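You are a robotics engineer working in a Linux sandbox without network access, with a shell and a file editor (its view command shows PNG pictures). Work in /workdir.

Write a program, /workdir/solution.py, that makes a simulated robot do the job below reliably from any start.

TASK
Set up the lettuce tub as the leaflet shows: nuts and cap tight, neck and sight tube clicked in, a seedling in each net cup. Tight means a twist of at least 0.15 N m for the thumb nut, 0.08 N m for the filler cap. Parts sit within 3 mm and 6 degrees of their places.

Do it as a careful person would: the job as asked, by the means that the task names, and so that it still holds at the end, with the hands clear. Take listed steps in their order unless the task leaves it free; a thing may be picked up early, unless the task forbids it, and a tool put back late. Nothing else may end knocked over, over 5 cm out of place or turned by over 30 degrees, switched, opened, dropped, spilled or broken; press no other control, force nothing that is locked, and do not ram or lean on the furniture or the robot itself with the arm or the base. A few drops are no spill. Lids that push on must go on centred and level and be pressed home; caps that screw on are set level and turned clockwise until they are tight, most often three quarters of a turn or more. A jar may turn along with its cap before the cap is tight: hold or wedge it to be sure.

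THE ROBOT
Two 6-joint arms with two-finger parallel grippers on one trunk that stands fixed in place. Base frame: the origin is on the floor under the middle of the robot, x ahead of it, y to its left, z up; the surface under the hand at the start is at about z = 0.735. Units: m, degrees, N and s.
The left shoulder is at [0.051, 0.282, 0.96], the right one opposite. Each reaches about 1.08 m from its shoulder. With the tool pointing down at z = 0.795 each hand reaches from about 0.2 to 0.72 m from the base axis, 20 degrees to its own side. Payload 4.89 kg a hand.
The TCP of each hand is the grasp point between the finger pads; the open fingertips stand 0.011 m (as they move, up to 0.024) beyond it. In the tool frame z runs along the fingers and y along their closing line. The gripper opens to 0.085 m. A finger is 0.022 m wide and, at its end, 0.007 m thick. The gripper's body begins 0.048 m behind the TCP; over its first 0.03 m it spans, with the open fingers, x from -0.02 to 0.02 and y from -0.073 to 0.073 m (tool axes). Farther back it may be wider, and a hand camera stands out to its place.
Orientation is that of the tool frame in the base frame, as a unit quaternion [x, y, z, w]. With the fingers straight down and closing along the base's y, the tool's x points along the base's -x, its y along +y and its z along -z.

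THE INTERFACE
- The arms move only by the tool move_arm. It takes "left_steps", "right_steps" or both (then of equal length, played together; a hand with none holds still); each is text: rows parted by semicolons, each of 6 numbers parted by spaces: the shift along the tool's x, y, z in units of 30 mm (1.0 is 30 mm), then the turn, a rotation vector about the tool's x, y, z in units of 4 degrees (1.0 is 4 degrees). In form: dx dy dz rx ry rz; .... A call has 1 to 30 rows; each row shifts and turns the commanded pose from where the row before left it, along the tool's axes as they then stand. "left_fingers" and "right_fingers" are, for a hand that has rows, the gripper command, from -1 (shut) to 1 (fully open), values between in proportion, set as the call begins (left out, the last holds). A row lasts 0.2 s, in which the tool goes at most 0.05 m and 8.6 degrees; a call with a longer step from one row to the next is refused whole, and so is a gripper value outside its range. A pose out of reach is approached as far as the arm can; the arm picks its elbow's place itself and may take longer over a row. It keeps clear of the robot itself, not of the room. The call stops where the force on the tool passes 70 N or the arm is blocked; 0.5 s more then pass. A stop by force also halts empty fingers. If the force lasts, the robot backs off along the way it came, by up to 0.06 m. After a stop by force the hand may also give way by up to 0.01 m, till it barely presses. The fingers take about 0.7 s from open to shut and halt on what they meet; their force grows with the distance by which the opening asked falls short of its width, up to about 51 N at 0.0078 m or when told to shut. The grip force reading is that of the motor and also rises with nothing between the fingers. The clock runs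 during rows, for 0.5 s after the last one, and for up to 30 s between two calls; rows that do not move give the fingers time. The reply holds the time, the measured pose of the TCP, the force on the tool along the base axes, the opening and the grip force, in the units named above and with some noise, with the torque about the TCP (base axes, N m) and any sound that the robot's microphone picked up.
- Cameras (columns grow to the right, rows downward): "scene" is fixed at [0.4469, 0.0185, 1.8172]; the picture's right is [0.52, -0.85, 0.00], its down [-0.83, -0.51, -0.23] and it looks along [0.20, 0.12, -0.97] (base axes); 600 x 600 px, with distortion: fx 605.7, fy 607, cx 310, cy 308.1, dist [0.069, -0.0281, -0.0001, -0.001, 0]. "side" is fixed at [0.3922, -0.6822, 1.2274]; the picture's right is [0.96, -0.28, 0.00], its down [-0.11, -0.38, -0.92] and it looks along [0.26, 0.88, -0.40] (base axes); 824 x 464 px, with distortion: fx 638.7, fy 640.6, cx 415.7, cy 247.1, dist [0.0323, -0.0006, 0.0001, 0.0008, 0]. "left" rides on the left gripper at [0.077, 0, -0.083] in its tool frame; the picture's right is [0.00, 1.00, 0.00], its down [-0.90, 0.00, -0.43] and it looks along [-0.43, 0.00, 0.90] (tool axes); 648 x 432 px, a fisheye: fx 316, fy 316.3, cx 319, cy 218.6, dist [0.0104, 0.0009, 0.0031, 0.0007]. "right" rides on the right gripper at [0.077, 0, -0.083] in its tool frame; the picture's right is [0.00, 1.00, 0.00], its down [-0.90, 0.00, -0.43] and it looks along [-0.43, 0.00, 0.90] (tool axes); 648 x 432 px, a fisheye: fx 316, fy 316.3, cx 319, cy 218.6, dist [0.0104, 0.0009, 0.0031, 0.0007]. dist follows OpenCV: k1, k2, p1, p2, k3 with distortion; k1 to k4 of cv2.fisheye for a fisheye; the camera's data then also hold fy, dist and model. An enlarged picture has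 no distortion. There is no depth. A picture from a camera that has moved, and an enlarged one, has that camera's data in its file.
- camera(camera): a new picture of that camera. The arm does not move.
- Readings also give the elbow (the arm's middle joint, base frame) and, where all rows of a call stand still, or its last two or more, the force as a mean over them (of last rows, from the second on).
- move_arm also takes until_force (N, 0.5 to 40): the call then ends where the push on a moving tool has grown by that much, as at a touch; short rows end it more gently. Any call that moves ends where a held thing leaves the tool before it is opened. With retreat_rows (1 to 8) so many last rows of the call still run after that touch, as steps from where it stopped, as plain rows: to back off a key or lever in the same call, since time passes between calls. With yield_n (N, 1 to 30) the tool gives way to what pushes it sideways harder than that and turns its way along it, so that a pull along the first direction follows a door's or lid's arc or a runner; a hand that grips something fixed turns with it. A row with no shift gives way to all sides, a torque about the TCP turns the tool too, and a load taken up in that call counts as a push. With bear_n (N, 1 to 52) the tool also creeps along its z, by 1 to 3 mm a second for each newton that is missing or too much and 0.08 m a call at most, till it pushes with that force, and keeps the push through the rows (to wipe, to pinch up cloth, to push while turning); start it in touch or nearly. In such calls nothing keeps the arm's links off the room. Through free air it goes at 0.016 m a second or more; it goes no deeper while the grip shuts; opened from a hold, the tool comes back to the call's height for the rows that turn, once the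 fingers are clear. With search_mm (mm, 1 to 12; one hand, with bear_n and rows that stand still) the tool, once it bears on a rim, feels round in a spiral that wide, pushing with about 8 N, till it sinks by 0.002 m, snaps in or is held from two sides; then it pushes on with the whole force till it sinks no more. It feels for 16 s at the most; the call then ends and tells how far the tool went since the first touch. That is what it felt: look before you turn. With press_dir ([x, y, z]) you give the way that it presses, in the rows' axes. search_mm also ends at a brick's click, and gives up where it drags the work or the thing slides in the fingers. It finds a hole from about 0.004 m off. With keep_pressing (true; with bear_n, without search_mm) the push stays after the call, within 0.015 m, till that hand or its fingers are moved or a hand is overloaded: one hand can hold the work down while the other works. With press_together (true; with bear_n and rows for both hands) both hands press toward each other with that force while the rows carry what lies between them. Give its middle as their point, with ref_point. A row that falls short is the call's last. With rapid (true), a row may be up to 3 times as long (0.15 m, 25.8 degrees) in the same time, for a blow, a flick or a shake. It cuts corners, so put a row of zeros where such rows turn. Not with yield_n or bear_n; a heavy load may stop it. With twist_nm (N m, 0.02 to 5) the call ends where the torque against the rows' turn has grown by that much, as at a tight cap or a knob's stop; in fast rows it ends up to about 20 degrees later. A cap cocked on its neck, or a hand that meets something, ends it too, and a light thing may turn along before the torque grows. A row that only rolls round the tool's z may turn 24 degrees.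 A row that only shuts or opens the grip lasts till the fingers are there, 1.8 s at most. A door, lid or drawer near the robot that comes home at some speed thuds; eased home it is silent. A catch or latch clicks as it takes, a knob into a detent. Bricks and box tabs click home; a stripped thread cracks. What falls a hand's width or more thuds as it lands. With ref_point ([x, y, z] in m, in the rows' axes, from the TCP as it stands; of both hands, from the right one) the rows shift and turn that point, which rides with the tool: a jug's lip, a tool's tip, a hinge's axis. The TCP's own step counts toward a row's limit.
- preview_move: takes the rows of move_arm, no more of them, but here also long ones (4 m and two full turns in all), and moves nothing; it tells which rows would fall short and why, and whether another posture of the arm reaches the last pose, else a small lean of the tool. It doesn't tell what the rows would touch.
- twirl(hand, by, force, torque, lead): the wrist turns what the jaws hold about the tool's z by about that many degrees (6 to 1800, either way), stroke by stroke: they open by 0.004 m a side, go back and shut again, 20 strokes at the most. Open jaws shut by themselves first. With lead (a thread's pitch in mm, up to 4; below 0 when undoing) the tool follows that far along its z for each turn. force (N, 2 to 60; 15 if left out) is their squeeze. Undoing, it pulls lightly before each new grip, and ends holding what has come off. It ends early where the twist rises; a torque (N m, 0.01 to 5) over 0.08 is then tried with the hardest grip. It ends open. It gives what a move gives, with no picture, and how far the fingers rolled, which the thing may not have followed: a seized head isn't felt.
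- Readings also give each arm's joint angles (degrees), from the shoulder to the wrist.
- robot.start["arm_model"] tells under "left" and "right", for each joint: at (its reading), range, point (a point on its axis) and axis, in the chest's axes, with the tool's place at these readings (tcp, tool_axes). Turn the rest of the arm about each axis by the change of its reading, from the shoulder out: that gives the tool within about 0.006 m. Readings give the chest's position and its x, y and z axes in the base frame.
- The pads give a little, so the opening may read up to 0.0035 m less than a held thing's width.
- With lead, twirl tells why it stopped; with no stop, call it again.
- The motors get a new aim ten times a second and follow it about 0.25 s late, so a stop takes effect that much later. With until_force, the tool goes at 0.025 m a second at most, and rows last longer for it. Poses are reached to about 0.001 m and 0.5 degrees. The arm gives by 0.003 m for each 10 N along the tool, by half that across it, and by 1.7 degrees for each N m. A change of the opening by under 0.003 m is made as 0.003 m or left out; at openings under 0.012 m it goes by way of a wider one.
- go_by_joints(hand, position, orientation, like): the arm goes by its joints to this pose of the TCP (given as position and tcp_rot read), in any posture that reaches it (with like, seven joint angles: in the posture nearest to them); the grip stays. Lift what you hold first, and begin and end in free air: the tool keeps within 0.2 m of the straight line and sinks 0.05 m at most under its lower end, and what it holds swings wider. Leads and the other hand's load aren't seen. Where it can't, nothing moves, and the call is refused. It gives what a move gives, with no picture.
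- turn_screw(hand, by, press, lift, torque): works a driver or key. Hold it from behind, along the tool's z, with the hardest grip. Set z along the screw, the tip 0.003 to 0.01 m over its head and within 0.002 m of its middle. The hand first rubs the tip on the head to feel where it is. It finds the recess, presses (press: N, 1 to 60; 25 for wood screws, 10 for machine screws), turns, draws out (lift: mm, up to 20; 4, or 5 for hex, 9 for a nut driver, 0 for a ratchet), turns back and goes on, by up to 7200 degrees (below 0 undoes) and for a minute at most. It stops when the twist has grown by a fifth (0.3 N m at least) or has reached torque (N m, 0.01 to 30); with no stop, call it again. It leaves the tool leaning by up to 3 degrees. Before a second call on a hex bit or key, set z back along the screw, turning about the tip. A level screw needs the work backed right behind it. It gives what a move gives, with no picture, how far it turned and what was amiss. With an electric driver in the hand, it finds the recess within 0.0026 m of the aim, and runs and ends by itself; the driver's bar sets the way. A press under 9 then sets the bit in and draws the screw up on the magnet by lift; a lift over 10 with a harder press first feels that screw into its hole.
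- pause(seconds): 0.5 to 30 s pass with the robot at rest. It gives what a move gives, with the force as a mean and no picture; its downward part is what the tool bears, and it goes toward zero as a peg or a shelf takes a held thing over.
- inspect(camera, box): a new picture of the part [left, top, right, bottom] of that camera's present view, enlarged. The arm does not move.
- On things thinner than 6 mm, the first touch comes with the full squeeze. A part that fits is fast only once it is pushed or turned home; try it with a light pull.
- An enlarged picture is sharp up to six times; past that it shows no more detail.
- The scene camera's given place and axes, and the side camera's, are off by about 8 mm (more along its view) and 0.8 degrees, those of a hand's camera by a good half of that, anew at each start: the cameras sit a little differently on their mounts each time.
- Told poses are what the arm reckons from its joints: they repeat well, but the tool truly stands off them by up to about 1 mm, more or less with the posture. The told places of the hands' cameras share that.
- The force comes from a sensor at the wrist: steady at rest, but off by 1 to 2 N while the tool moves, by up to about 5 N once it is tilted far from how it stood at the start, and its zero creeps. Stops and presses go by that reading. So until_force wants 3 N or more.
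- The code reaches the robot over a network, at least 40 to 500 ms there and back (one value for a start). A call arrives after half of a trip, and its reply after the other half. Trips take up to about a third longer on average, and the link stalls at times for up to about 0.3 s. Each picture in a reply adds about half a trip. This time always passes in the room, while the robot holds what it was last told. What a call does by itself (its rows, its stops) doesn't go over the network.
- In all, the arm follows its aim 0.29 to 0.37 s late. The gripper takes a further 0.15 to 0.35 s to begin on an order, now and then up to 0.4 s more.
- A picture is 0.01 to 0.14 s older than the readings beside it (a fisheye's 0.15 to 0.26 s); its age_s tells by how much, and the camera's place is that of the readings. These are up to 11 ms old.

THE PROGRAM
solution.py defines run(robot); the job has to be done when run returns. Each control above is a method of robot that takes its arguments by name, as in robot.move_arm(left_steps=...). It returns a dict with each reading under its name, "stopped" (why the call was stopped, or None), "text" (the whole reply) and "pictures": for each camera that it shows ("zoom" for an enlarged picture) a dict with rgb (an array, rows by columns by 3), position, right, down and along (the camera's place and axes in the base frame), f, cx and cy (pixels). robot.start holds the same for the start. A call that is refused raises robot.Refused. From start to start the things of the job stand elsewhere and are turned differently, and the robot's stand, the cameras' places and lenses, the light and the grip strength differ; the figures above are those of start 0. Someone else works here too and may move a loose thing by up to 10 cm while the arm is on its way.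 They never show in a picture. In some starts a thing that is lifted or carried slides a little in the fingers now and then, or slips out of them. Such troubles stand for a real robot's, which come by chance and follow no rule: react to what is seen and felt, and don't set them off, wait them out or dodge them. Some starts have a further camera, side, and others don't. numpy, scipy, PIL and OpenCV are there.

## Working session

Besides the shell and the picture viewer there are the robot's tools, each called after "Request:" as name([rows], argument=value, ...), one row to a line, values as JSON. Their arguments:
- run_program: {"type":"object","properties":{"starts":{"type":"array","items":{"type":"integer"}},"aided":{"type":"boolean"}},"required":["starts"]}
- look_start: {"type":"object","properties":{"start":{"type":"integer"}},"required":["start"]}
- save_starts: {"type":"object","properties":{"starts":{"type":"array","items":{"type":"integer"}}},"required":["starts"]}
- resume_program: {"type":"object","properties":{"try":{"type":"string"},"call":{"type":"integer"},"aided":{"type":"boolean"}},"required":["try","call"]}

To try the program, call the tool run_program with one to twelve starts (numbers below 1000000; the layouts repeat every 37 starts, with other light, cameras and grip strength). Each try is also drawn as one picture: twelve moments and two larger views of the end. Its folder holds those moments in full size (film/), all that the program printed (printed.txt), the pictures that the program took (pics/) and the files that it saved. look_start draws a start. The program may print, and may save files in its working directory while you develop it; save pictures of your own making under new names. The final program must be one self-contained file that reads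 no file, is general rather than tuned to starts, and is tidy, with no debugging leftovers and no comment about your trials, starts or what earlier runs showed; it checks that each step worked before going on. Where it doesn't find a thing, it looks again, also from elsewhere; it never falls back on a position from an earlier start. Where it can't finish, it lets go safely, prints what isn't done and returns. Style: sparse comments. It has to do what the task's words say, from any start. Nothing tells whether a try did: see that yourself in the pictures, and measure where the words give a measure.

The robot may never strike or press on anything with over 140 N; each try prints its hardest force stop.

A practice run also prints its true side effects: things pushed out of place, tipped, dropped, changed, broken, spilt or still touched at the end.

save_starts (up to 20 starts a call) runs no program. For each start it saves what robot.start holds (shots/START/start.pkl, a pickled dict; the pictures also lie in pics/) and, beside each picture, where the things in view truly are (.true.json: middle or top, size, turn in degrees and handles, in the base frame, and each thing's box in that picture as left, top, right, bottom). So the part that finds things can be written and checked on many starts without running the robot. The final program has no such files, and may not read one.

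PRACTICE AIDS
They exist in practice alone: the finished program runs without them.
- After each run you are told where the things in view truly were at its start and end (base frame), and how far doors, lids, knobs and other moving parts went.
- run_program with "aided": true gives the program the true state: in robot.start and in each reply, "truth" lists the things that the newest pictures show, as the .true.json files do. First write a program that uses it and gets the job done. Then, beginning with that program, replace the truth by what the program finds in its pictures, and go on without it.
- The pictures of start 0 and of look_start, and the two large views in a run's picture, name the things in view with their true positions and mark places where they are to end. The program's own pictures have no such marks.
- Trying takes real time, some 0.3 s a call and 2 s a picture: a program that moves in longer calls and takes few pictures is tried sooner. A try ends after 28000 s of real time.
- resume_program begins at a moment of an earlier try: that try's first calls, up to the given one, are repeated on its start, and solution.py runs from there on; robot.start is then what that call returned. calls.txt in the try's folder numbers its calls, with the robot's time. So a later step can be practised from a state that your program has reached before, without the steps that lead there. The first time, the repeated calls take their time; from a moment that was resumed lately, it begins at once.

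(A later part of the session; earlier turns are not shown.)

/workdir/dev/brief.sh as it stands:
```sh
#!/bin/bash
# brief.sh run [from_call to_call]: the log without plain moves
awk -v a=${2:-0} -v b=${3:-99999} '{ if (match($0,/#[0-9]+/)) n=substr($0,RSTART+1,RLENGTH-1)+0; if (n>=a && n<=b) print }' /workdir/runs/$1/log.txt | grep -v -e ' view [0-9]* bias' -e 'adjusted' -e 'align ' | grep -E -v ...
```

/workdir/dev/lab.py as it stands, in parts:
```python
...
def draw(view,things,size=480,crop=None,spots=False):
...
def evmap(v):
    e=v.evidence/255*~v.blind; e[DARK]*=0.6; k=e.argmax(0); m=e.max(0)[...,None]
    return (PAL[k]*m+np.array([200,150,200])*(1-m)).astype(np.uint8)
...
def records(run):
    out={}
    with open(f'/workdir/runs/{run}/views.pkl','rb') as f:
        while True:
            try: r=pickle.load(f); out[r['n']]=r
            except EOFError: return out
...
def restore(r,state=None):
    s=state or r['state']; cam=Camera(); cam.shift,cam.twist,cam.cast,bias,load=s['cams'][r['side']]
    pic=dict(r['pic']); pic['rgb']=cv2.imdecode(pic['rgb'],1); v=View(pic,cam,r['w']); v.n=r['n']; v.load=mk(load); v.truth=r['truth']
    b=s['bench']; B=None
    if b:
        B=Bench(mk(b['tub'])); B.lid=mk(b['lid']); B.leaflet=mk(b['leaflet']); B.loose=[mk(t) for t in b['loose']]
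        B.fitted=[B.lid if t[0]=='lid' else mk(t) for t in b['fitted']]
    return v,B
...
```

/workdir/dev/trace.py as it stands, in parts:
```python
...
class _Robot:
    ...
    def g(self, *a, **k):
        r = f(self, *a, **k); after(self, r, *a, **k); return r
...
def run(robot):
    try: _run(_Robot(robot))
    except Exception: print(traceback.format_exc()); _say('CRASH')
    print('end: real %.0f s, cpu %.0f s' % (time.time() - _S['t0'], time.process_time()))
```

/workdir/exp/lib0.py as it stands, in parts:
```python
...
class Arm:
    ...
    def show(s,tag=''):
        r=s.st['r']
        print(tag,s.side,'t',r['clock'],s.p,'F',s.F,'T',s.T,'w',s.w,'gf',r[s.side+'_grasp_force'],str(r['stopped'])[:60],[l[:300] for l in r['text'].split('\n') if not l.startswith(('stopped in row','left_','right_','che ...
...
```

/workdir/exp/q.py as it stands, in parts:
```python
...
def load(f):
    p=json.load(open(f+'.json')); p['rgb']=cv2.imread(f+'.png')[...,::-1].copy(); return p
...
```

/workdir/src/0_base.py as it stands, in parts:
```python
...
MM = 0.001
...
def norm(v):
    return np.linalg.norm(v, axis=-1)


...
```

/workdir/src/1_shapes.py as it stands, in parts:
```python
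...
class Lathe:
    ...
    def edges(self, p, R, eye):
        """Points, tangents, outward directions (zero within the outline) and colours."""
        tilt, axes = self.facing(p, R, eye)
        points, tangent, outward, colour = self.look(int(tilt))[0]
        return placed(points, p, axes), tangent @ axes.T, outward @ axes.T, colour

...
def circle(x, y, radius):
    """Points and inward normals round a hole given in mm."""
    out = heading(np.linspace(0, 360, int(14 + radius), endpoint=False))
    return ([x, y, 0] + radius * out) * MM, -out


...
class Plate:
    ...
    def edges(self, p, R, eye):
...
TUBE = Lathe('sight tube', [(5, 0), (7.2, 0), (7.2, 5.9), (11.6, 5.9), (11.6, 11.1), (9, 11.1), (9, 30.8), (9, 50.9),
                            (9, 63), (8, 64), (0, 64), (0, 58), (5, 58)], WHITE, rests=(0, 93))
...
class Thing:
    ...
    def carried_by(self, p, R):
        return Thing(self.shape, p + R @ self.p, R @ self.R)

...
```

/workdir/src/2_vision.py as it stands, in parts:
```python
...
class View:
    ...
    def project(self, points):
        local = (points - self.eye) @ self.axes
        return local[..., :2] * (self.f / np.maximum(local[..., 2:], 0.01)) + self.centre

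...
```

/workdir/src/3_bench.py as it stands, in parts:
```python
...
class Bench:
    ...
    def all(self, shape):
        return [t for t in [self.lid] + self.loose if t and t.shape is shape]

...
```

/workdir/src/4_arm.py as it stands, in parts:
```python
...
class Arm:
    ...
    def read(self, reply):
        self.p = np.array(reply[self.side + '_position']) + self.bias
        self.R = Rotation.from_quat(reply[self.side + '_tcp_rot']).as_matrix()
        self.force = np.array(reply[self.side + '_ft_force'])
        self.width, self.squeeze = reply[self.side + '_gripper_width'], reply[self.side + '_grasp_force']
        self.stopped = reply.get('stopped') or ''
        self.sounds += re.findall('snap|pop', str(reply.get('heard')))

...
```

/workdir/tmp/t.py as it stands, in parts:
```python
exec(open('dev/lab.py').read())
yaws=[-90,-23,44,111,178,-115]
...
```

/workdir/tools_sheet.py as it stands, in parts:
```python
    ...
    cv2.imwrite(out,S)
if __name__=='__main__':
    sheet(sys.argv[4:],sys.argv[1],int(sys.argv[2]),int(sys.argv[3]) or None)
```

```bash
cd /workdir; cat tools_sheet.py | head -20; cat > dev/show.py <<'E'
# show.py RUN n[:crop_mm] ... : crops round the view's centre, no overlay
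exec(open('dev/lab.py').read())
def crop(v,c,half,size=320,gamma=0.7):
    uv=v.project(np.array(c)); r=half*MM*v.f/norm(c-v.eye); k=size/2/r; o=uv-r
    M=np.array([[k,0,-k*o[0]],[0,k,-k*o[1]]]); im=cv2.warpAffine(v.rgb[...,::-1],M,(size,size),flags=cv2.INTER_CUBIC)
    return (255*(im/255)**gamma).astype(np.uint8),M
def over(im,M,v,t,col=(255,0,255)):
    X,T,N,C=t.shape.edges(t.p,t.R,v.eye)
    for p in v.project(X):
        if np.abs(p).max()<1e4: cv2.circle(im,tuple(np.round((M@[*p,1])*16).astype(int)),10,col,-1,cv2.LINE_AA,4)
    return im
def tile(ims,cols,out='tmp/s.png'):
    ims=ims+[0*ims[0]]*(-len(ims)%cols)
    cv2.imwrite(out,np.vstack([np.hstack(ims[i:i+cols]) for i in range(0,len(ims),cols)]))
def label(im,s): cv2.putText(im,s,(3,13),0,0.42,(0,0,255),1,cv2.LINE_AA); return im
if __name__=='__main__' and len(sys.argv)>1 and sys.argv[0].endswith('show.py'):
    ims=[]; half=30
    for a in sys.argv[1:]:
        if '_start' in a: run=a; R=records(a); continue
        if a.startswith('h'): half=float(a[1:]); continue
        r=R[int(a)]; v,B=restore(r); c=r['centre']
        if v.load: c=v.load.carried_by(v.tool_p,v.tool_R).middle
        im,M=crop(v,c,half,256); ims.append(label(im,run[9:]+':'+a))
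    tile(ims,5)
E
python dev/show.py 019_start10 h24 30 31 32 33 35 36 38 39 40 41 42 43 45 46 47 58 59 60 61 68
```

```text
import sys, cv2, numpy as np
def sheet(files, out, cols=3, w=None, labels=None):
    ims=[cv2.imread(f) if isinstance(f,str) else f for f in files]
    if w:
        ims=[cv2.resize(i,(w,int(i.shape[0]*w/i.shape[1])),interpolation=cv2.INTER_AREA if w<i.shape[1] else cv2.INTER_CUBIC) for i in ims]
    H=max(i.shape[0] for i in ims); W=max(i.shape[1] for i in ims)
    rows=(len(ims)+cols-1)//cols
    S=np.zeros((rows*H,cols*W,3),np.uint8)
    for k,i in enumerate(ims):
        y,x=k//cols*H,k%cols*W
        S[y:y+i.shape[0],x:x+i.shape[1]]=i
        lab=labels[k] if labels else (files[k].split('/')[-1][:-4] if isinstance(files[k],str) else str(k))
        cv2.putText(S,str(lab),(x+4,y+16),0,0.5,(0,0,0),3);cv2.putText(S,str(lab),(x+4,y+16),0,0.5,(0,255,255),1)
    cv2.imwrite(out,S)
if __name__=='__main__':
    sheet(sys.argv[4:],sys.argv[1],int(sys.argv[2]),int(sys.argv[3]) or None)
```

View /workdir/tmp/s.png

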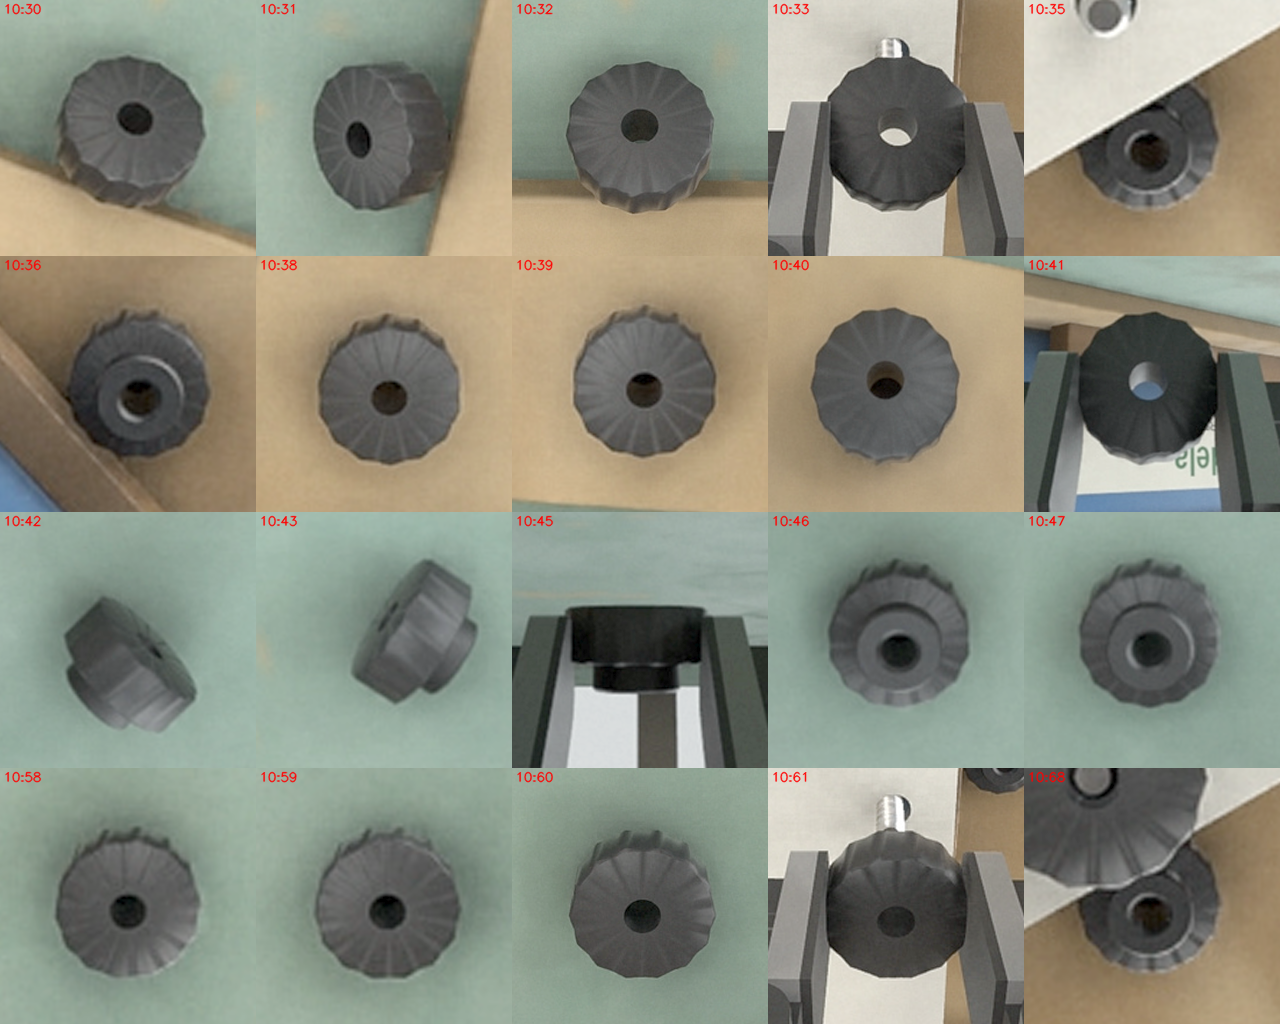

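```bash
cd /workdir; b(){ W=$4 dev/brief.sh $1 $2 $3 | grep -v -e "fingers: -0.[0-9]*}" -e 'drift' | sed -e 's/ F \[[^]]*\]//' -e 's/ s0.00//'; }; b 019_start2 150 337 170
```

```text
599.9 #150 examine tube@[ 229. -414.3 -80. ] t0 s0.19 -> None [46, 47]
613.7 #157 examine tube@[290.5 256.2 -63.1] t101 s0.66 -> tube@[236.9 250.6 -74.5] t8 s0.64 [49, 50]
613.7 #157 plan tube@[236.9 250.6 -74.5] t8 s0.64 0 -> left lean 0 width 18 open 31 cost 2.4 tube@[-205. -60. -80.] t0 1.3s
619.1 #159 confirm tube@[236.8 250. -75.7] t7 s0.45 [-0. -0.08 -1.1 ] shows 1.00
619.1 #159 Trying again: the sight tube is no longer where it was.
631.0 #167 examine tube@[234.7 249.6 -79.9] t0 s0.58 -> None [53, 54]
640.8 #173 examine tube@[318.1 265.5 -79.9] t0 s0.20 -> None [56, 57]
650.3 #179 examine tube@[299.3 260.6 -71.1] t5 s0.26 -> None [59, 60]
659.8 #185 examine tube@[235.1 258.9 -71. ] t72 s0.49 -> None [62, 63]
670.2 #191 examine tube@[391.9 274.5 -79.9] t0 s0.59 -> None [65, 66]
679.9 #197 examine tube@[193.3 145.7 -70.9] t0 s0.69 -> None [68, 69]
690.2 #203 examine tube@[194.6 132. -60.8] t80 s0.42 -> None [71, 72]
702.0 #209 examine tube@[351.9 270.5 -79.9] t0 s0.60 -> None [74, 75]
712.1 #215 examine tube@[216.5 107.6 -79.9] t0 s0.65 -> None [77, 78]
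723.3 #221 examine tube@[201.3 131.8 -56.7] t84 s0.30 -> None [80, 81]
733.9 #227 examine tube@[219.1 219.1 -69.1] t85 s0.50 -> None [83, 84]
744.3 #233 examine tube@[204.8 71.7 -70.9] t0 s0.66 -> None [86, 87]
755.4 #239 examine tube@[212.8 207.3 -50.5] t94 s0.47 -> None [89, 90]
766.1 #245 examine tube@[185.7 224.9 -60.3] t89 s0.71 -> None [92, 93]
776.8 #251 examine tube@[206.1 214.8 -70.9] t0 s0.57 -> tube@[186.9 212.8 -63.2] t11 s0.59 [95, 96]
776.8 #251 plan tube@[186.9 212.8 -63.2] t11 s0.59 0 -> left lean 0 width 18 open 31 cost 2.1 tube@[-205. -60. -80.] t0 2.0s
783.1 #253 confirm tube@[189.4 213.4 -59.9] t14 s0.67 [ 0.91 -0.72 2.97] shows 1.00
#255 move l 16 {until_force: 5} [184.8 201.3 5.6] w31.2 g0.1 TOUCH r11
788.4 #255 Trying again: the fingers met something at the sight tube.
800.5 #263 examine tube@[206.5 107.9 -64. ] t83 s0.69 -> None [99, 100]
811.4 #269 examine tube@[216.8 62.2 -79.9] t0 s0.63 -> None [102, 103]
823.2 #275 examine tube@[213.5 66.8 -68.4] t91 s0.14 -> None [105, 106]
834.0 #281 examine tube@[202.4 116.7 -58.5] t90 s0.28 -> None [108, 109]
844.9 #287 examine tube@[218.4 33.2 -66.5] t94 s0.16 -> None [111, 112]
855.7 #293 examine tube@[231. -24. -73.1] t12 s0.62 -> tube@[231. -24. -73.1] t12 s0.62 [114, 115]
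855.7 #293 plan tube@[231. -24. -73.1] t12 s0.62 0 -> left lean 0 width 18 open 31 cost 2.5 tube@[-205. -60. -80.] t0 1.4s
861.0 #295 confirm tube@[230.8 -23.1 -73.9] t13 s0.32 [ 0.41 -0.19 -0.9 ] shows 0.98
861.0 #295 Trying again: the sight tube is no longer where it was.
873.3 #303 examine tube@[226.7 -33.8 -64.4] t87 s0.63 -> tube@[226.7 -33.8 -64.4] t87 s0.63 [118, 119]
873.3 #303 plan tube@[226.7 -33.8 -64.4] t87 s0.63 0 -> None 0.2s
873.3 #303 plan tube@[226.7 -33.8 -64.4] t87 s0.63 1 -> None 0.2s
873.3 #303 plan tube@[226.7 -33.8 -64.4] t87 s0.63 2 -> None 0.2s
873.3 #303 plan tube@[226.7 -33.8 -64.4] t87 s0.63 3 -> None 0.2s
873.3 #303 Trying again: no grip fits the sight tube where it lies.
885.3 #309 examine tube@[201.8 162.7 -70.9] t0 s0.56 -> tube@[203.5 141.3 -62.9] t10 s0.71 [121, 122]
885.3 #309 plan tube@[203.5 141.3 -62.9] t10 s0.71 0 -> left lean 10 width 18 open 31 cost 2.6 tube@[-205. -60. -80.] t0 1.5s
891.4 #311 confirm tube@[203.6 139.9 -59.3] t11 s0.52 [-0.38 -0.62 3.48] shows 0.98
#314 move l 16 {until_force: 5} [196. 145.8 3.3] w31.2 g0.1 TOUCH r11
898.1 #314 Trying again: the fingers met something at the sight tube.
910.5 #322 examine tube@[424.5 346.4 -62.3] t102 s0.71 -> None [125, 126]
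919.8 #328 examine tube@[176. 212.6 -54.1] t100 s0.64 -> tube@[196.9 158.4 -50.8] t92 s0.65 [128, 129]
919.8 #328 plan tube@[196.9 158.4 -50.8] t92 s0.65 0 -> left lean 57 width 18 open 31 cost 5.9 tube@[-205. -60. -80.] t0 0.4s
924.2 #330 confirm tube@[197.5 158.2 -53.4] t89 s0.57 [ 0.47 -0.21 -0.99] shows 0.94
#332 move l 16 {until_force: 5} [189.9 201.1 11.4] w31.5 g0.0 TOUCH r4
928.1 #332 Trying again: the fingers met something at the sight tube.
928.1 #332 Not done: the sight tube is not in place.
938.3 #337 end: real 1298 s, cpu 80 s
```

```bash
cd /workdir; grep -h survey runs/019_start2/log.txt | cut -c1-1500; cat > dev/t_ev.py <<'E'
exec(open('dev/show.py').read().split("if __name__")[0])
ims=[]
for a in sys.argv[1:]:
    if '_start' in a: run=a; R=records(a); last=R[max(R)]['state']; continue
    r=R[int(a)]; st=dict(r['state']); st['cams']=last['cams']; v,B=restore(r,st)
    ims+=[label(cv2.resize(v.rgb[...,::-1],(320,320),interpolation=cv2.INTER_AREA),run[9:]+':'+a),cv2.resize(evmap(v),(320,320),interpolation=cv2.INTER_AREA)]
tile(ims,4)
E
python dev/t_ev.py 019_start2 8 15 16 46 49 95
```

```text
  62.0 #38 survey lid@[ 42.7 280.  -53.7] t1 s0.74 leaflet@[304.1  18.7  54.5] t61 s0.18 float@[-208.6 -364.8  -80.1] t0 s0.90 cap@[ -82.3 -273.   -71.1] t0 s0.92 cup@[ -18.7 -213.3  -71. ] t0 s0.89 nut@[ -60.1 -355.6  -67.7] t30 s0.90 cup@[  11.4 -342.5  -71. ] t0 s0.89 cup@[  87.3 -212.6  -71. ] t0 s0.93 cup@[  88.8 -382.5  -71. ] t0 s0.86 seedling@[ 172.2 -171.4  -71. ] t0 s0.85 seedling@[169.2 -34.8 -71. ] t0 s0.89 seedling@[169.1  35.5 -70.9] t0 s0.84 neck@[ 169.5 -371.3  -71. ] t0 s0.87 seedling@[169.  105.8 -70.9] t0 s0.82 cup@[ 231.1 -276.2  -66.2] t71 s0.88 seedling@[171.5 186.8 -70.9] t0 s0.71 tube@[ 263.  -368.5  -66.7] t95 s0.94 tube@[234.6 248.6 -79.9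] t0 s0.60 cup@[-163.2 -218.2  -80.1] t0 s0.86 nut@[-225.  -225.3  -80.1] t0 s0.89 seedling@[ 159.3 -103.2  -58.5] t84 s0.65 nut@[-145.5 -206.1  -66.7] t95 s0.60 seedling@[ 171.3 -101.4  -71. ] t0 s0.71
```

View /workdir/tmp/s.png

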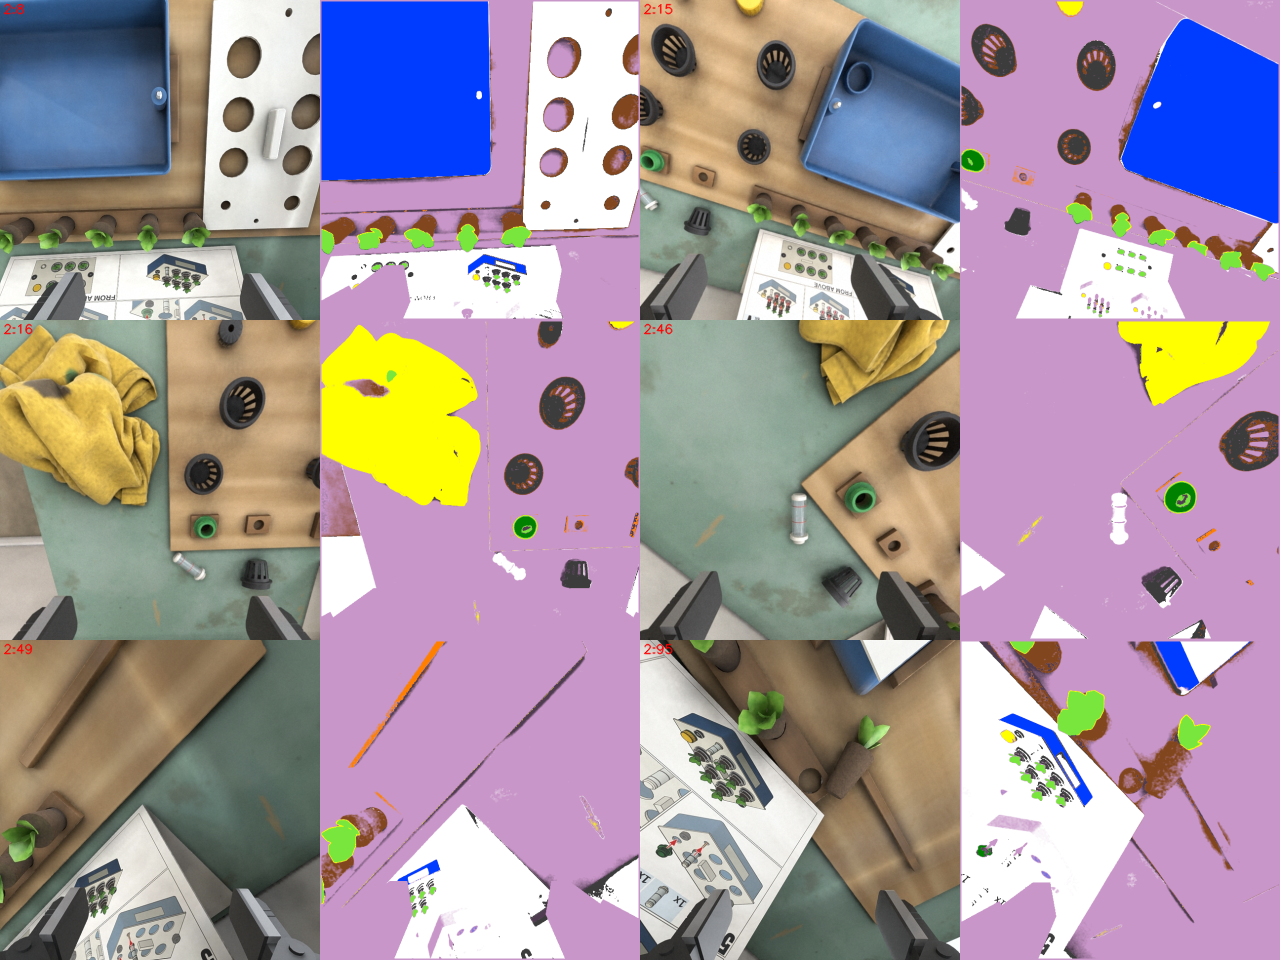

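```bash
cd /workdir; for s in 0 1 2 3 5 6 7 8 9 10 11; do grep -h survey runs/019_start$s/log.txt | grep -o 'leaflet@[^a-z]*t[0-9]* s[-0-9.]*'; done | tr '\n' ' '; cat > /tmp/a.py <<'E'
exec(open('dev/show.py').read().split("if __name__")[0])
R=records('019_start2'); ims=[]
st=R[46]['state']
for n in (8,15,46,47,49,50,53,62,68,71,77,89):
    v,B=restore(R[n],st if n<20 else None)
    im=draw(v,[B.leaflet]+B.all(TUBE),320); ims.append(label(im,str(n)))
tile(ims,4)
E
python /tmp/a.py
```

```text
leaflet@[301.    7.9  54.2] t62 s0.21 leaflet@[307.9  10.9  55.1] t61 s0.19 leaflet@[304.1  18.7  54.5] t61 s0.18 leaflet@[307.9  22.4  53.8] t62 s0.20 leaflet@[307.7  16.3  55.1] t62 s0.20 leaflet@[305.6  16.6  54.9] t61 s0.18 leaflet@[301.6  15.   53.8] t62 s0.20 leaflet@[309.8  10.2  54.3] t61 s0.19 leaflet@[310.6  28.5  54.4] t61 s0.20 leaflet@[301.8   0.1  54.1] t62 s0.20 leaflet@[305.5   8.7  53.2] t61 s0.20 
```

View /workdir/tmp/s.png

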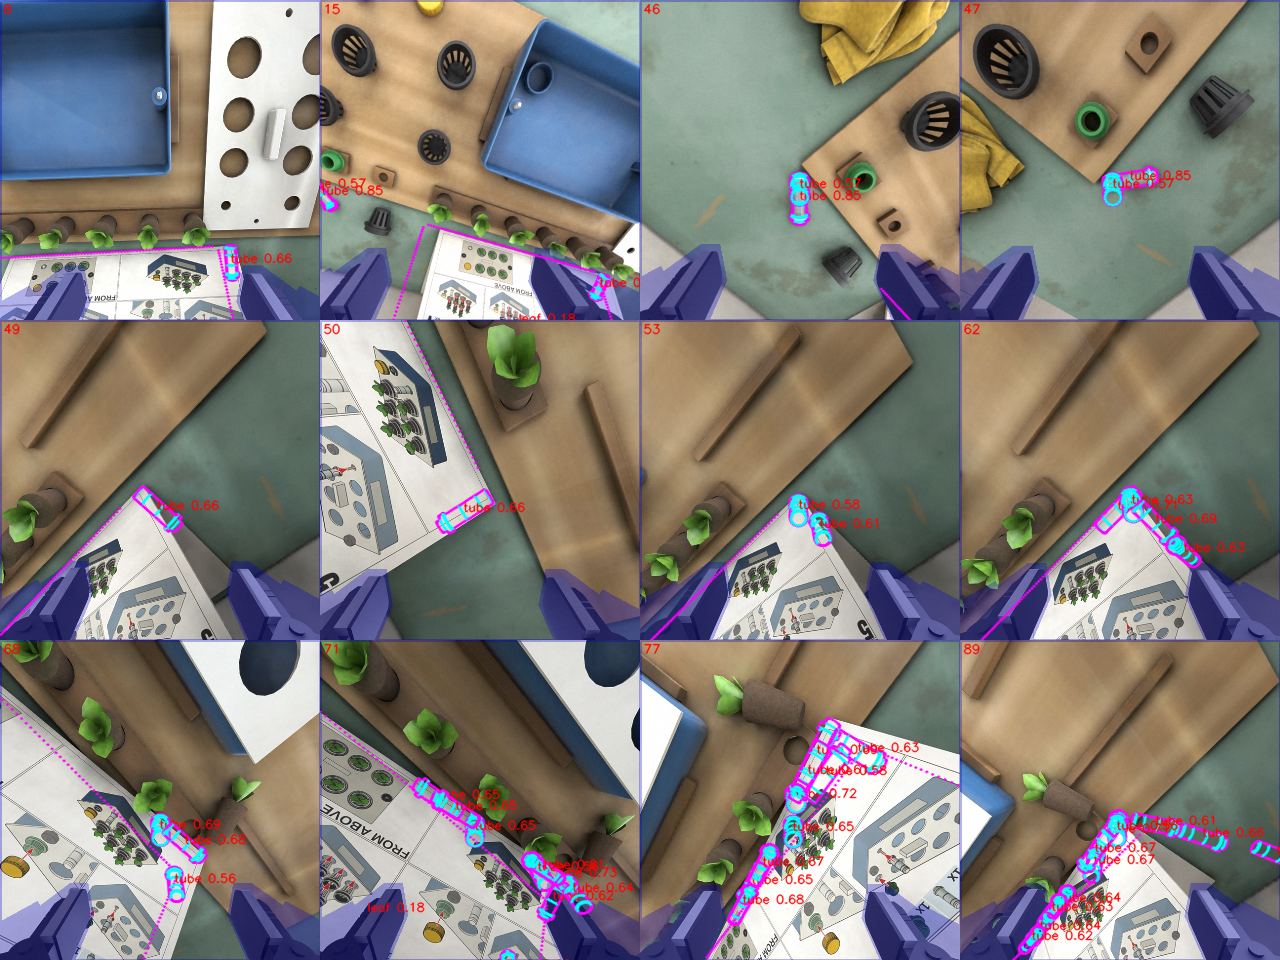

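```bash
cd /workdir; cat > dev/b.sh <<'E'
#!/bin/bash
W=${4:-170} dev/brief.sh $1 $2 $3 | grep -v -e "fingers: -0.[0-9]*}" -e 'drift' | sed -e 's/ F \[[^]]*\]//' -e 's/ s0.00//' -e 's/^[0-9.]* #/#/' -e 's/ [0-9.]*s$//' -e 's/{until_force: \([0-9]\)}/uf\1/' -e 's/stopped in row [0-9]* ([a-z]* hand): //' | grep -v 'uf[0-9] [^T]*g[0-9.]* $'
E
chmod +x dev/b.sh; dev/b.sh 019_start3 150 240; echo ...;  dev/b.sh 019_start3 1085 1330 | grep -v -e confirm -e load -e 'move ' | cut -c1-150
```

```text
#151 move l 1 {fingers: -1.0} [ 197.5 -242. -40.8] w16.7 g39.6 
#154 load tube@[-237.8 -61.4 -35.8] t95 s0.77 [ 0.12 0.24 -0.57] [-0.12 1.51 0.11] shows 0.85 view 47
#155 move l 15 uf3 [-206. -69.8 -50.2] w16.7 g39.6 TOUCH r12
#161 examine tube@[-237. -60.1 -67.7] t93 s1.00 -> tube@[-238.3 -61.7 -68.4] t91 s0.84 [48, 49]
#161 plan tube@[-238.3 -61.7 -68.4] t91 s0.84 0 -> left lean -90 width 18 open 31 cost 4.1 tube@[-237. 119.9 -67.7] t93
#163 confirm tube@[-238.1 -61.8 -67.7] t93 s0.84 [ 0.16 -0.1 -0.47] shows 1.00
#167 move l 1 {fingers: -1.0} [-206.4 -69.7 -50.1] w16.3 g39.6 
#170 load tube@[-237.9 119.8 -36.8] t94 s0.77 [-0.01 0.2 -0.58] [-0.01 1.29 0.09] shows 0.85 view 51
#171 move l 14 uf3 [-204.2 120. -49.8] w16.3 g40.3 TOUCH r12
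#177 examine tube@[-237. 119.9 -67.7] t93 s1.00 -> tube@[-237.1 119.6 -67.1] t93 s0.89 [52, 53]
#177 plan tube@[-237.1 119.6 -67.1] t93 s0.89 0 -> left lean -90 width 18 open 31 cost 4.1 tube@[-237. -60.1 -67.7] t93
#179 confirm tube@[-237. 119.6 -67.5] t93 s0.78 [ 0.07 0.01 -0.6 ] shows 1.00
#181 move l 1 {fingers: -1.0} [-204. 119.7 -49.5] w16.7 g40.4 
#184 load tube@[-236.4 -59.8 -35.9] t94 s0.77 [ 0.1 0.23 -0.8 ] [-0.03 1.56 0.12] shows 0.85 view 55
#185 move l 15 uf3 [-204.7 -68.4 -49.5] w16.7 g39.9 TOUCH r12
#191 examine tube@[-237. -60.1 -67.7] t93 s1.00 -> tube@[-236.2 -59.5 -67.9] t93 s0.87 [56, 57]
#191 plan tube@[-236.2 -59.5 -67.9] t93 s0.87 0 -> left lean -90 width 18 open 31 cost 4.1 tube@[-237. 119.9 -67.7] t93
#193 confirm tube@[-236.1 -59.5 -67.3] t93 s0.81 [0.09 0. 0.19] shows 1.00
#196 move l 1 {fingers: -1.0} [-204. -68. -49.9] w16.3 g39.8 
#199 load tube@[-236.7 119.6 -35.6] t95 s0.77 [ 0.11 0.18 -0.8 ] [0.06 1.62 0.07] shows 0.85 view 59
#200 move l 15 uf3 [-203.1 119.8 -49.9] w16.3 g39.4 TOUCH r12
#206 examine tube@[-237. 119.9 -67.7] t93 s1.00 -> tube@[-236.4 120. -67.2] t94 s0.89 [60, 61]
#206 plan tube@[-236.4 120. -67.2] t94 s0.89 0 -> left lean -90 width 18 open 31 cost 4.1 tube@[-237. -60.1 -67.7] t93
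#208 confirm tube@[-236.3 120.1 -67.2] t94 s0.77 [ 0.09 -0.03 -0.11] shows 1.00
#212 move l 1 {fingers: -1.0} [-203.2 120.6 -50.3] w16.3 g39.9 
#215 load tube@[-236.1 -59.9 -39.6] t92 s0.75 [-0.5 0.2 0.54] [-0.06 -0.63 0.04] shows 0.85 view 63
#216 move l 14 uf3 [-204.4 -68.3 -49.9] w16.3 g40.0 TOUCH r11
#222 examine tube@[-237. -60.1 -67.7] t93 s1.00 -> tube@[-236.3 -59.7 -68.2] t92 s0.86 [64, 65]
#222 plan tube@[-236.3 -59.7 -68.2] t92 s0.86 0 -> left lean -90 width 18 open 31 cost 4.1 tube@[-237. 119.9 -67.7] t93
#224 confirm tube@[-236.2 -59.7 -67.4] t93 s0.82 [0.12 0.08 0.12] shows 1.00
#229 move l 1 {fingers: -1.0} [-204.5 -68.6 -49.9] w16.7 g40.6 
#232 load tube@[-238.2 120.1 -36. ] t94 s0.78 [-0.14 0.2 -0.9 ] [0.06 1. 0.13] shows 0.85 view 67
#233 move l 15 uf3 [-205.7 119.9 -50.2] w16.7 g39.2 TOUCH r13
#239 examine tube@[-237. 119.9 -67.7] t93 s1.00 -> tube@[-238.1 120.3 -67.6] t93 s0.88 [68, 69]
#239 plan tube@[-238.1 120.3 -67.6] t93 s0.88 0 -> left lean -90 width 18 open 31 cost 4.1 tube@[-237. -60.1 -67.7] t93
...
#1112 examine neck@[ 253.1 -377.4 -72.2] t40 s0.89 -> neck@[ 235.2 -379.9 -60.2] t105 s0.83 [278, 279]
#1112 plan neck@[ 235.2 -379.9 -60.2] t105 s0.83 0 -> right lean -110 width 36 open 49 cost 4.8 neck@[-216.7 -60. -59.4] t110
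#1129 examine neck@[-216.7 -60. -59.4] t110 s1.00 -> neck@[-219.5 -62.8 -60.3] t104 s0.89 [282, 283]
#1129 plan neck@[-219.5 -62.8 -60.3] t104 s0.89 0 -> left lean -90 width 36 open 49 cost 5.2 neck@[-216.7 120. -59.4] t110
#1149 examine neck@[-216.7 120. -59.4] t110 s1.00 -> neck@[-217.5 120.2 -60.5] t102 s0.83 [286, 287]
#1149 plan neck@[-217.5 120.2 -60.5] t102 s0.83 0 -> left lean -90 width 36 open 49 cost 4.8 neck@[-216.7 -60. -59.4] t110
#1164 examine neck@[-216.7 -60. -59.4] t110 s1.00 -> neck@[-219. -59.1 -60.4] t103 s0.82 [290, 291]
#1164 plan neck@[-219. -59.1 -60.4] t103 s0.82 0 -> left lean -90 width 36 open 49 cost 4.8 neck@[-216.7 30. -59.4] t110
#1179 examine neck@[-216.7 30. -59.4] t110 s1.00 -> neck@[-219.6 31. -60.3] t104 s0.82 [294, 295]
#1179 plan neck@[-219.6 31. -60.3] t104 s0.82 0 -> left lean -90 width 36 open 49 cost 4.8 neck@[-216.7 -60. -59.4] t110
#1199 examine neck@[-216.7 -60. -59.4] t110 s1.00 -> neck@[-219. -59.3 -60.3] t104 s0.84 [298, 299]
#1199 plan neck@[-219. -59.3 -60.3] t104 s0.84 0 -> left lean -90 width 36 open 49 cost 4.8 neck@[-216.7 30. -59.4] t110
#1214 examine neck@[-216.7 30. -59.4] t110 s1.00 -> neck@[-219.3 31.5 -60.6] t101 s0.80 [302, 303]
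#1214 plan neck@[-219.3 31.5 -60.6] t101 s0.80 0 -> left lean -90 width 36 open 49 cost 4.7 neck@[-216.7 -60. -59.4] t110
#1229 examine neck@[-216.7 -60. -59.4] t110 s1.00 -> neck@[-219.1 -59.2 -60.2] t105 s0.82 [306, 307]
#1229 plan neck@[-219.1 -59.2 -60.2] t105 s0.82 0 -> left lean -90 width 36 open 49 cost 4.8 neck@[-216.7 30. -59.4] t110
#1245 examine neck@[-216.7 30. -59.4] t110 s1.00 -> neck@[-220.4 31.6 -60.5] t102 s0.80 [310, 311]
#1245 plan neck@[-220.4 31.6 -60.5] t102 s0.80 0 -> left lean -90 width 36 open 49 cost 4.8 neck@[-216.7 -60. -59.4] t110
#1260 examine neck@[-216.7 -60. -59.4] t110 s1.00 -> neck@[-205.8 -62.2 -72.1] t14 s0.64 [314, 315]
#1260 plan neck@[-205.8 -62.2 -72.1] t14 s0.64 0 -> left lean 0 width 26 open 39 cost 1.7 neck@[-205. 30. -80.] t0
#1268 Trying again: the grip missed the filler neck.
#1276 examine neck@[-217.7 -58.2 -59.7] t109 s0.75 -> neck@[-218.3 -58.4 -60.2] t104 s0.84 [318, 319]
#1276 plan neck@[-218.3 -58.4 -60.2] t104 s0.84 0 -> left lean -90 width 36 open 49 cost 4.8 neck@[-216.7 30. -59.4] t110
#1292 examine neck@[-216.7 30. -59.4] t110 s1.00 -> neck@[-218.9 30.6 -60.2] t104 s0.79 [322, 323]
#1292 plan neck@[-218.9 30.6 -60.2] t104 s0.79 0 -> left lean -90 width 36 open 49 cost 4.8 neck@[-216.7 -60. -59.4] t110
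#1307 examine neck@[-216.7 -60. -59.4] t110 s1.00 -> neck@[-219.2 -58.4 -60.2] t104 s0.84 [326, 327]
#1307 plan neck@[-219.2 -58.4 -60.2] t104 s0.84 0 -> left lean -90 width 36 open 49 cost 4.8 neck@[-216.7 30. -59.4] t110
#1325 examine neck@[-216.7 30. -59.4] t110 s1.00 -> neck@[-218.5 31.9 -60.5] t102 s0.79 [330, 331]
#1325 plan neck@[-218.5 31.9 -60.5] t102 s0.79 0 -> left lean -90 width 36 open 49 cost 4.7 neck@[-216.7 -60. -59.4] t110
```

```bash
cd /workdir; dev/b.sh 019_start5 255 312 220; echo ...;  dev/b.sh 019_start5 313 1061 | grep -e examine -e Trying | awk 'NR%4==1' | cut -c1-140 | head -16
```

```text
#259 examine cap@[-205. 120. -80.] t0 s1.00 -> cap@[-204. 120.9 -80. ] t0 s0.99 [75, 76]
#259 plan cap@[-204. 120.9 -80. ] t0 s0.99 0 -> right lean 0 width 35 open 48 cost 1.7 cap@[ 52.3 -99.8 9.2] t0
#260 move r 5 {fingers: 0.12} [-203.9 120.8 1.1] w48.3 g0.0 
#261 confirm cap@[-203.9 120.9 -80. ] t0 s1.00 [ 0.18 -0.06 -0. ] shows 1.00
#266 load cap@[ 50.9 -99.6 35.2] t0 s0.88 [ 0.75 -0.05 -0.76] [0.04 0.26 0. ] shows 0.92 view 78
#274 move r 12 uf4 [ 51.2 -99.7 49.5] w34.7 g30.8 TOUCH r5
#275 move r 8 {bear_n: 8, search_mm: 4} [ 54.1 -101.7 44.1] w34.7 g31.3 the right tool went since the first touch: [0.0026, -0.0023, -0.0054] HEARD pop
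#277 move r 8 {bear_n: 50} [ 54.4 -101.8 28.5] w34.3 g31.3 
#278 twir r 1 {by: 1800, lead: 2, force: 20, torque: 0.13} [ 54.3 -102.1 28.9] w52.4 g0.1 the twist at the wrist rose to the torque asked for fingers rolled: 0.0 strokes: 2 HEARD snap
#279 twir r 1 {by: -1800, lead: -2, force: 20} [ 53.9 -100.7 30.8] w35.7 g39.7 it has come off its thread and is still held fingers rolled: -161.0 strokes: 3 HEARD pop
#280 Trying again: the filler cap did not run down its thread.
#283 load cap@[-199. 123.7 -43.4] t1 s0.52 [-6.29 -0.09 -4.17] [ 0.04 0.27 -0.01] shows 0.94 view 79
#284 move r 15 uf3 [-204. 120.6 -47.8] w35.7 g40.0 TOUCH r9
#285 move r 1 {fingers: 0.12} [-204. 120.6 -47.8] w48.3 g0.1 
#292 examine cap@[-202.1 124.1 -72.8] t21 s0.83 -> cap@[-205.1 121.3 -56.9] t8 s1.00 [81, 82]
#292 plan cap@[-205.1 121.3 -56.9] t8 s1.00 0 -> right lean 0 width 35 open 48 cost 1.6 cap@[-205. -240. -80.] t0
#293 move r 6 {fingers: 0.12} [-201.8 120.1 24.1] w48.3 g0.0 
#294 confirm cap@[-204.5 120.8 -57.6] t1 s1.00 [-0.27 -0.17 -0.58] shows 1.00
#302 load cap@[-204.1 -240. -49.6] t0 s0.90 [0.55 0.17 0.14] [0.01 0.15 0.01] shows 0.90 view 84
#303 move r 15 uf3 [-202.3 -239.5 -31.4] w34.3 g30.9 TOUCH r4
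#304 move r 1 {fingers: 0.12} [-203.5 -239.6 -31.1] w48.3 g0.2 
#309 examine cap@[-205. -240. -80.] t0 s1.00 -> cap@[-216.7 -249.7 -53.4] t85 s0.65 [85, 86]
#309 plan cap@[-216.7 -249.7 -53.4] t85 s0.65 0 -> right lean -32 width 35 open 48 cost 4.8 cap@[-205. 120. -80.] t0
#310 move r 9 {fingers: 0.12} [-194. -238.6 15.4] w48.3 g0.0 
#311 confirm cap@[-216.9 -249.6 -51.4] t85 s0.58 [-0.6 0.66 1.92] shows 0.98
...
#329 examine cap@[-205. 120. -80.] t0 s1.00 -> cap@[-201.2 127.6 -62.9] t88 s1.00 [89, 90]
#394 examine cap@[-205. -240. -80.] t0 s1.00 -> cap@[-204.9 -239.7 -56.8] t5 s1.00 [105, 106]
#450 examine cap@[-205. 120. -80.] t0 s1.00 -> cap@[-205.9 119.6 -57.2] t5 s1.00 [120, 121]
#504 examine cap@[-205. -240. -80.] t0 s1.00 -> cap@[-203.8 -241.2 -43.8] t179 s0.99 [133, 134]
#557 Trying again: the filler cap did not come up (the held thing left the tool; the commanded pose is now the measured one).
#621 examine cap@[-205. -240. -80.] t0 s1.00 -> cap@[-201.6 -242.2 -57.6] t4 s0.98 [161, 162]
#690 examine cap@[-205. -240. -80.] t0 s1.00 -> cap@[-203.6 -240.2 -44.3] t179 s1.00 [177, 178]
#746 examine cap@[-205. -240. -80.] t0 s1.00 -> cap@[-205.2 -239.5 -57.5] t6 s0.99 [189, 190]
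#816 examine cap@[-205. -240. -80.] t0 s1.00 -> cap@[-202.3 -240.3 -57.5] t6 s1.00 [205, 206]
#879 examine cap@[-212.6 -240.1 -62.6] t90 s1.00 -> cap@[-202.8 -252.9 -62.6] t88 s1.00 [221, 222]
#930 examine cap@[-205. 120. -80.] t0 s1.00 -> cap@[-205.8 120.1 -57.4] t7 s0.99 [234, 235]
#999 examine cap@[-205. 120. -80.] t0 s1.00 -> cap@[-202.2 120.5 -57.3] t5 s0.99 [250, 251]
#1058 Trying again: the filler cap would not come to hand.
```

```bash
cd /workdir; dev/b.sh 019_start8 498 575 | cut -c1-150; echo; dev/b.sh 019_start1 592 625 | cut -c1-150; echo; dev/b.sh 019_start9 556 566 | cut -c1-150
```

```text
#498 move l 1 {fingers: 0.12} [ 48.2 -36.4 43. ] w47.6 g0.0 
#504 examine seedling@[ 170.3 -101.9 -65.7] t1 s0.83 -> seedling@[ 170.3 -101.9 -65.7] t1 s0.83 [128, 129]
#504 plan seedling@[ 170.3 -101.9 -65.7] t1 s0.83 0 -> left lean 0 width 34 open 48 cost 1.5 seedling@[-44. 87.9 -22. ] t0
#505 move l 7 {fingers: 0.12} [ 170.5 -102.5 53.3] w47.2 g0.0 
#506 confirm seedling@[ 172.4 -102.6 -71. ] t0 s0.71 [ 1.78 -0.46 -5.23] shows 1.00
#506 Trying again: the seedling is no longer where it was.
#507 move l 1 {fingers: 0.12} [ 170.4 -102.5 54. ] w47.2 g0.0 
#514 examine seedling@[168.7 176.8 -71. ] t0 s0.76 -> seedling@[165.6 176.1 -66.5] t3 s0.84 [132, 133]
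#514 plan seedling@[165.6 176.1 -66.5] t3 s0.84 0 -> left lean 0 width 34 open 48 cost 1.4 seedling@[-205. -60. -80.] t0
#515 move l 8 {fingers: 0.12} [167.5 179.6 52.1] w47.2 g0.0 
#516 confirm seedling@[167.6 176.9 -65.6] t2 s0.73 [0.65 0.68 1.01] shows 1.00
#523 load seedling@[-203.4 -59.2 -54. ] t1 s0.77 [-1.92 0.94 4.72] [-0.43 1.3 0.09] shows 0.94 view 135
#524 move l 14 uf3 [-204.3 -59.8 -11.8] w32.8 g1.1 TOUCH r12
#525 move l 1 {fingers: 0.12} [-204.3 -59.9 -11.7] w47.6 g0.1 
#530 examine seedling@[-205. -60. -80.] t0 s1.00 -> seedling@[-205.3 -59.3 -80. ] t0 s0.85 [136, 137]
#530 plan seedling@[-205.3 -59.3 -80. ] t0 s0.85 0 -> left lean 0 width 34 open 48 cost 1.4 seedling@[-44. 87.9 -22. ] t0
#531 move l 4 {fingers: 0.12} [-205.8 -59.6 39.9] w47.2 g0.2 
#532 confirm seedling@[-204.9 -59.2 -80. ] t0 s0.84 [ 0.41 0.14 -0. ] shows 1.00
#539 load seedling@[-42.9 87.8 29.3] t3 s0.78 [-1.77 0.27 0.12] [0.11 2.84 0.09] shows 0.98 view 139
#546 move l 1 {fingers: 0.12} [-43.7 88.3 41.9] w47.6 g0.2 
#552 examine seedling@[ 170.5 -101.9 -65.9] t1 s0.82 -> seedling@[ 170.5 -101.9 -65.9] t1 s0.82 [141, 142]
#552 plan seedling@[ 170.5 -101.9 -65.9] t1 s0.82 0 -> left lean 0 width 34 open 48 cost 1.8 seedling@[-44.1 25.9 -22. ] t0
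#553 move l 5 {fingers: 0.12} [ 171.1 -102.6 53.9] w47.2 g0.1 
#554 confirm seedling@[ 172.3 -102.6 -71. ] t0 s0.71 [ 1.55 -0.52 -5.02] shows 1.00
#554 Trying again: the seedling is no longer where it was.
#555 move l 1 {fingers: 0.12} [ 171. -102.5 53.9] w47.2 g0.0 
#562 examine seedling@[ 154.1 -219. -71. ] t0 s0.79 -> seedling@[ 155.2 -217.3 -66. ] t0 s0.75 [145, 146]
#562 plan seedling@[ 155.2 -217.3 -66. ] t0 s0.75 0 -> left lean 0 width 34 open 48 cost 2.0 seedling@[-44.1 25.9 -22. ] t0
#563 move l 4 {fingers: 0.12} [ 154.6 -216.2 52.5] w47.2 g0.0 
#564 confirm seedling@[ 153.9 -217. -71. ] t0 s0.82 [-1.13 0.03 -4.93] shows 1.00
#564 Trying again: the seedling is no longer where it was.
#565 move l 1 {fingers: 0.12} [ 154.5 -216.3 53.2] w47.2 g0.0 
#572 examine seedling@[ 153.9 -217. -71. ] t0 s0.82 -> seedling@[ 155. -217.2 -65.6] t0 s0.75 [149, 150]
#572 plan seedling@[ 155. -217.2 -65.6] t0 s0.75 0 -> left lean 0 width 34 open 48 cost 2.0 seedling@[-44.1 25.9 -22. ] t0
#573 move l 8 {fingers: 0.12} [ 154.9 -216.8 53.3] w47.2 g0.1 
#574 confirm seedling@[ 156.4 -218.4 -71. ] t0 s0.77 [ 1.58 -1.48 -5.38] shows 1.00
#574 Trying again: the seedling is no longer where it was.
#575 move l 1 {fingers: 0.12} [ 154.6 -216.9 53.8] w47.2 g0.0 

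#592 examine seedling@[168.4 107.6 -71. ] t0 s0.85 -> seedling@[168.4 107.6 -71. ] t0 s0.85 [168, 169]
#592 plan seedling@[168.4 107.6 -71. ] t0 s0.85 0 -> left lean 0 width 34 open 48 cost 3.7 seedling@[-44.4 87.5 -22. ] t0
#593 move l 5 {fingers: 0.12} [167.6 106.8 52.3] w47.1 g0.1 
#594 confirm seedling@[169.6 106.3 -71. ] t0 s0.74 [ 1.19 -1.26 -0. ] shows 1.00
#601 Trying again: there is no free way for the hand.
#602 load seedling@[171.2 106. -48.2] t0 s0.56 [-1.45 0.02 0.7 ] [-0.12 -0.09 -0.15] shows 0.96 view 171
#605 load seedling@[171.7 106.6 -44.1] t1 s0.58 [-2.42 -0.06 3.31] [-0.17 0.87 0.09] shows 0.98 view 172
#607 move l 1 {fingers: 0.12} [170.3 106.8 -1.9] w47.7 g0.0 
#614 examine seedling@[166.3 108.7 -71. ] t0 s0.84 -> seedling@[168.5 107.6 -71. ] t0 s0.84 [174, 175]
#614 plan seedling@[168.5 107.6 -71. ] t0 s0.84 0 -> left lean 0 width 34 open 48 cost 3.7 seedling@[-44.4 87.5 -22. ] t0
#615 move l 5 {fingers: 0.12} [168.3 107.5 53. ] w47.1 g0.1 
#616 confirm seedling@[169.9 107.1 -71. ] t0 s0.71 [ 1.32 -0.53 -0. ] shows 1.00
#623 Trying again: there is no free way for the hand.
#624 load seedling@[170.6 106.9 -47.1] t2 s0.58 [-2.63 -0.18 1.07] [-0.09 2.08 0.03] shows 0.98 view 177

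#556 confirm seedling@[ 170. -176.5 -71. ] t0 s0.78 [ 0.61 -1.59 -0. ] shows 1.00
#564 Trying again: there is no free way for the hand.
#565 load seedling@[ 170.6 -179.4 -47.5] t2 s0.72 [-3.76 -0.07 3.24] [0.11 2.54 0.03] shows 1.00 view 156
```

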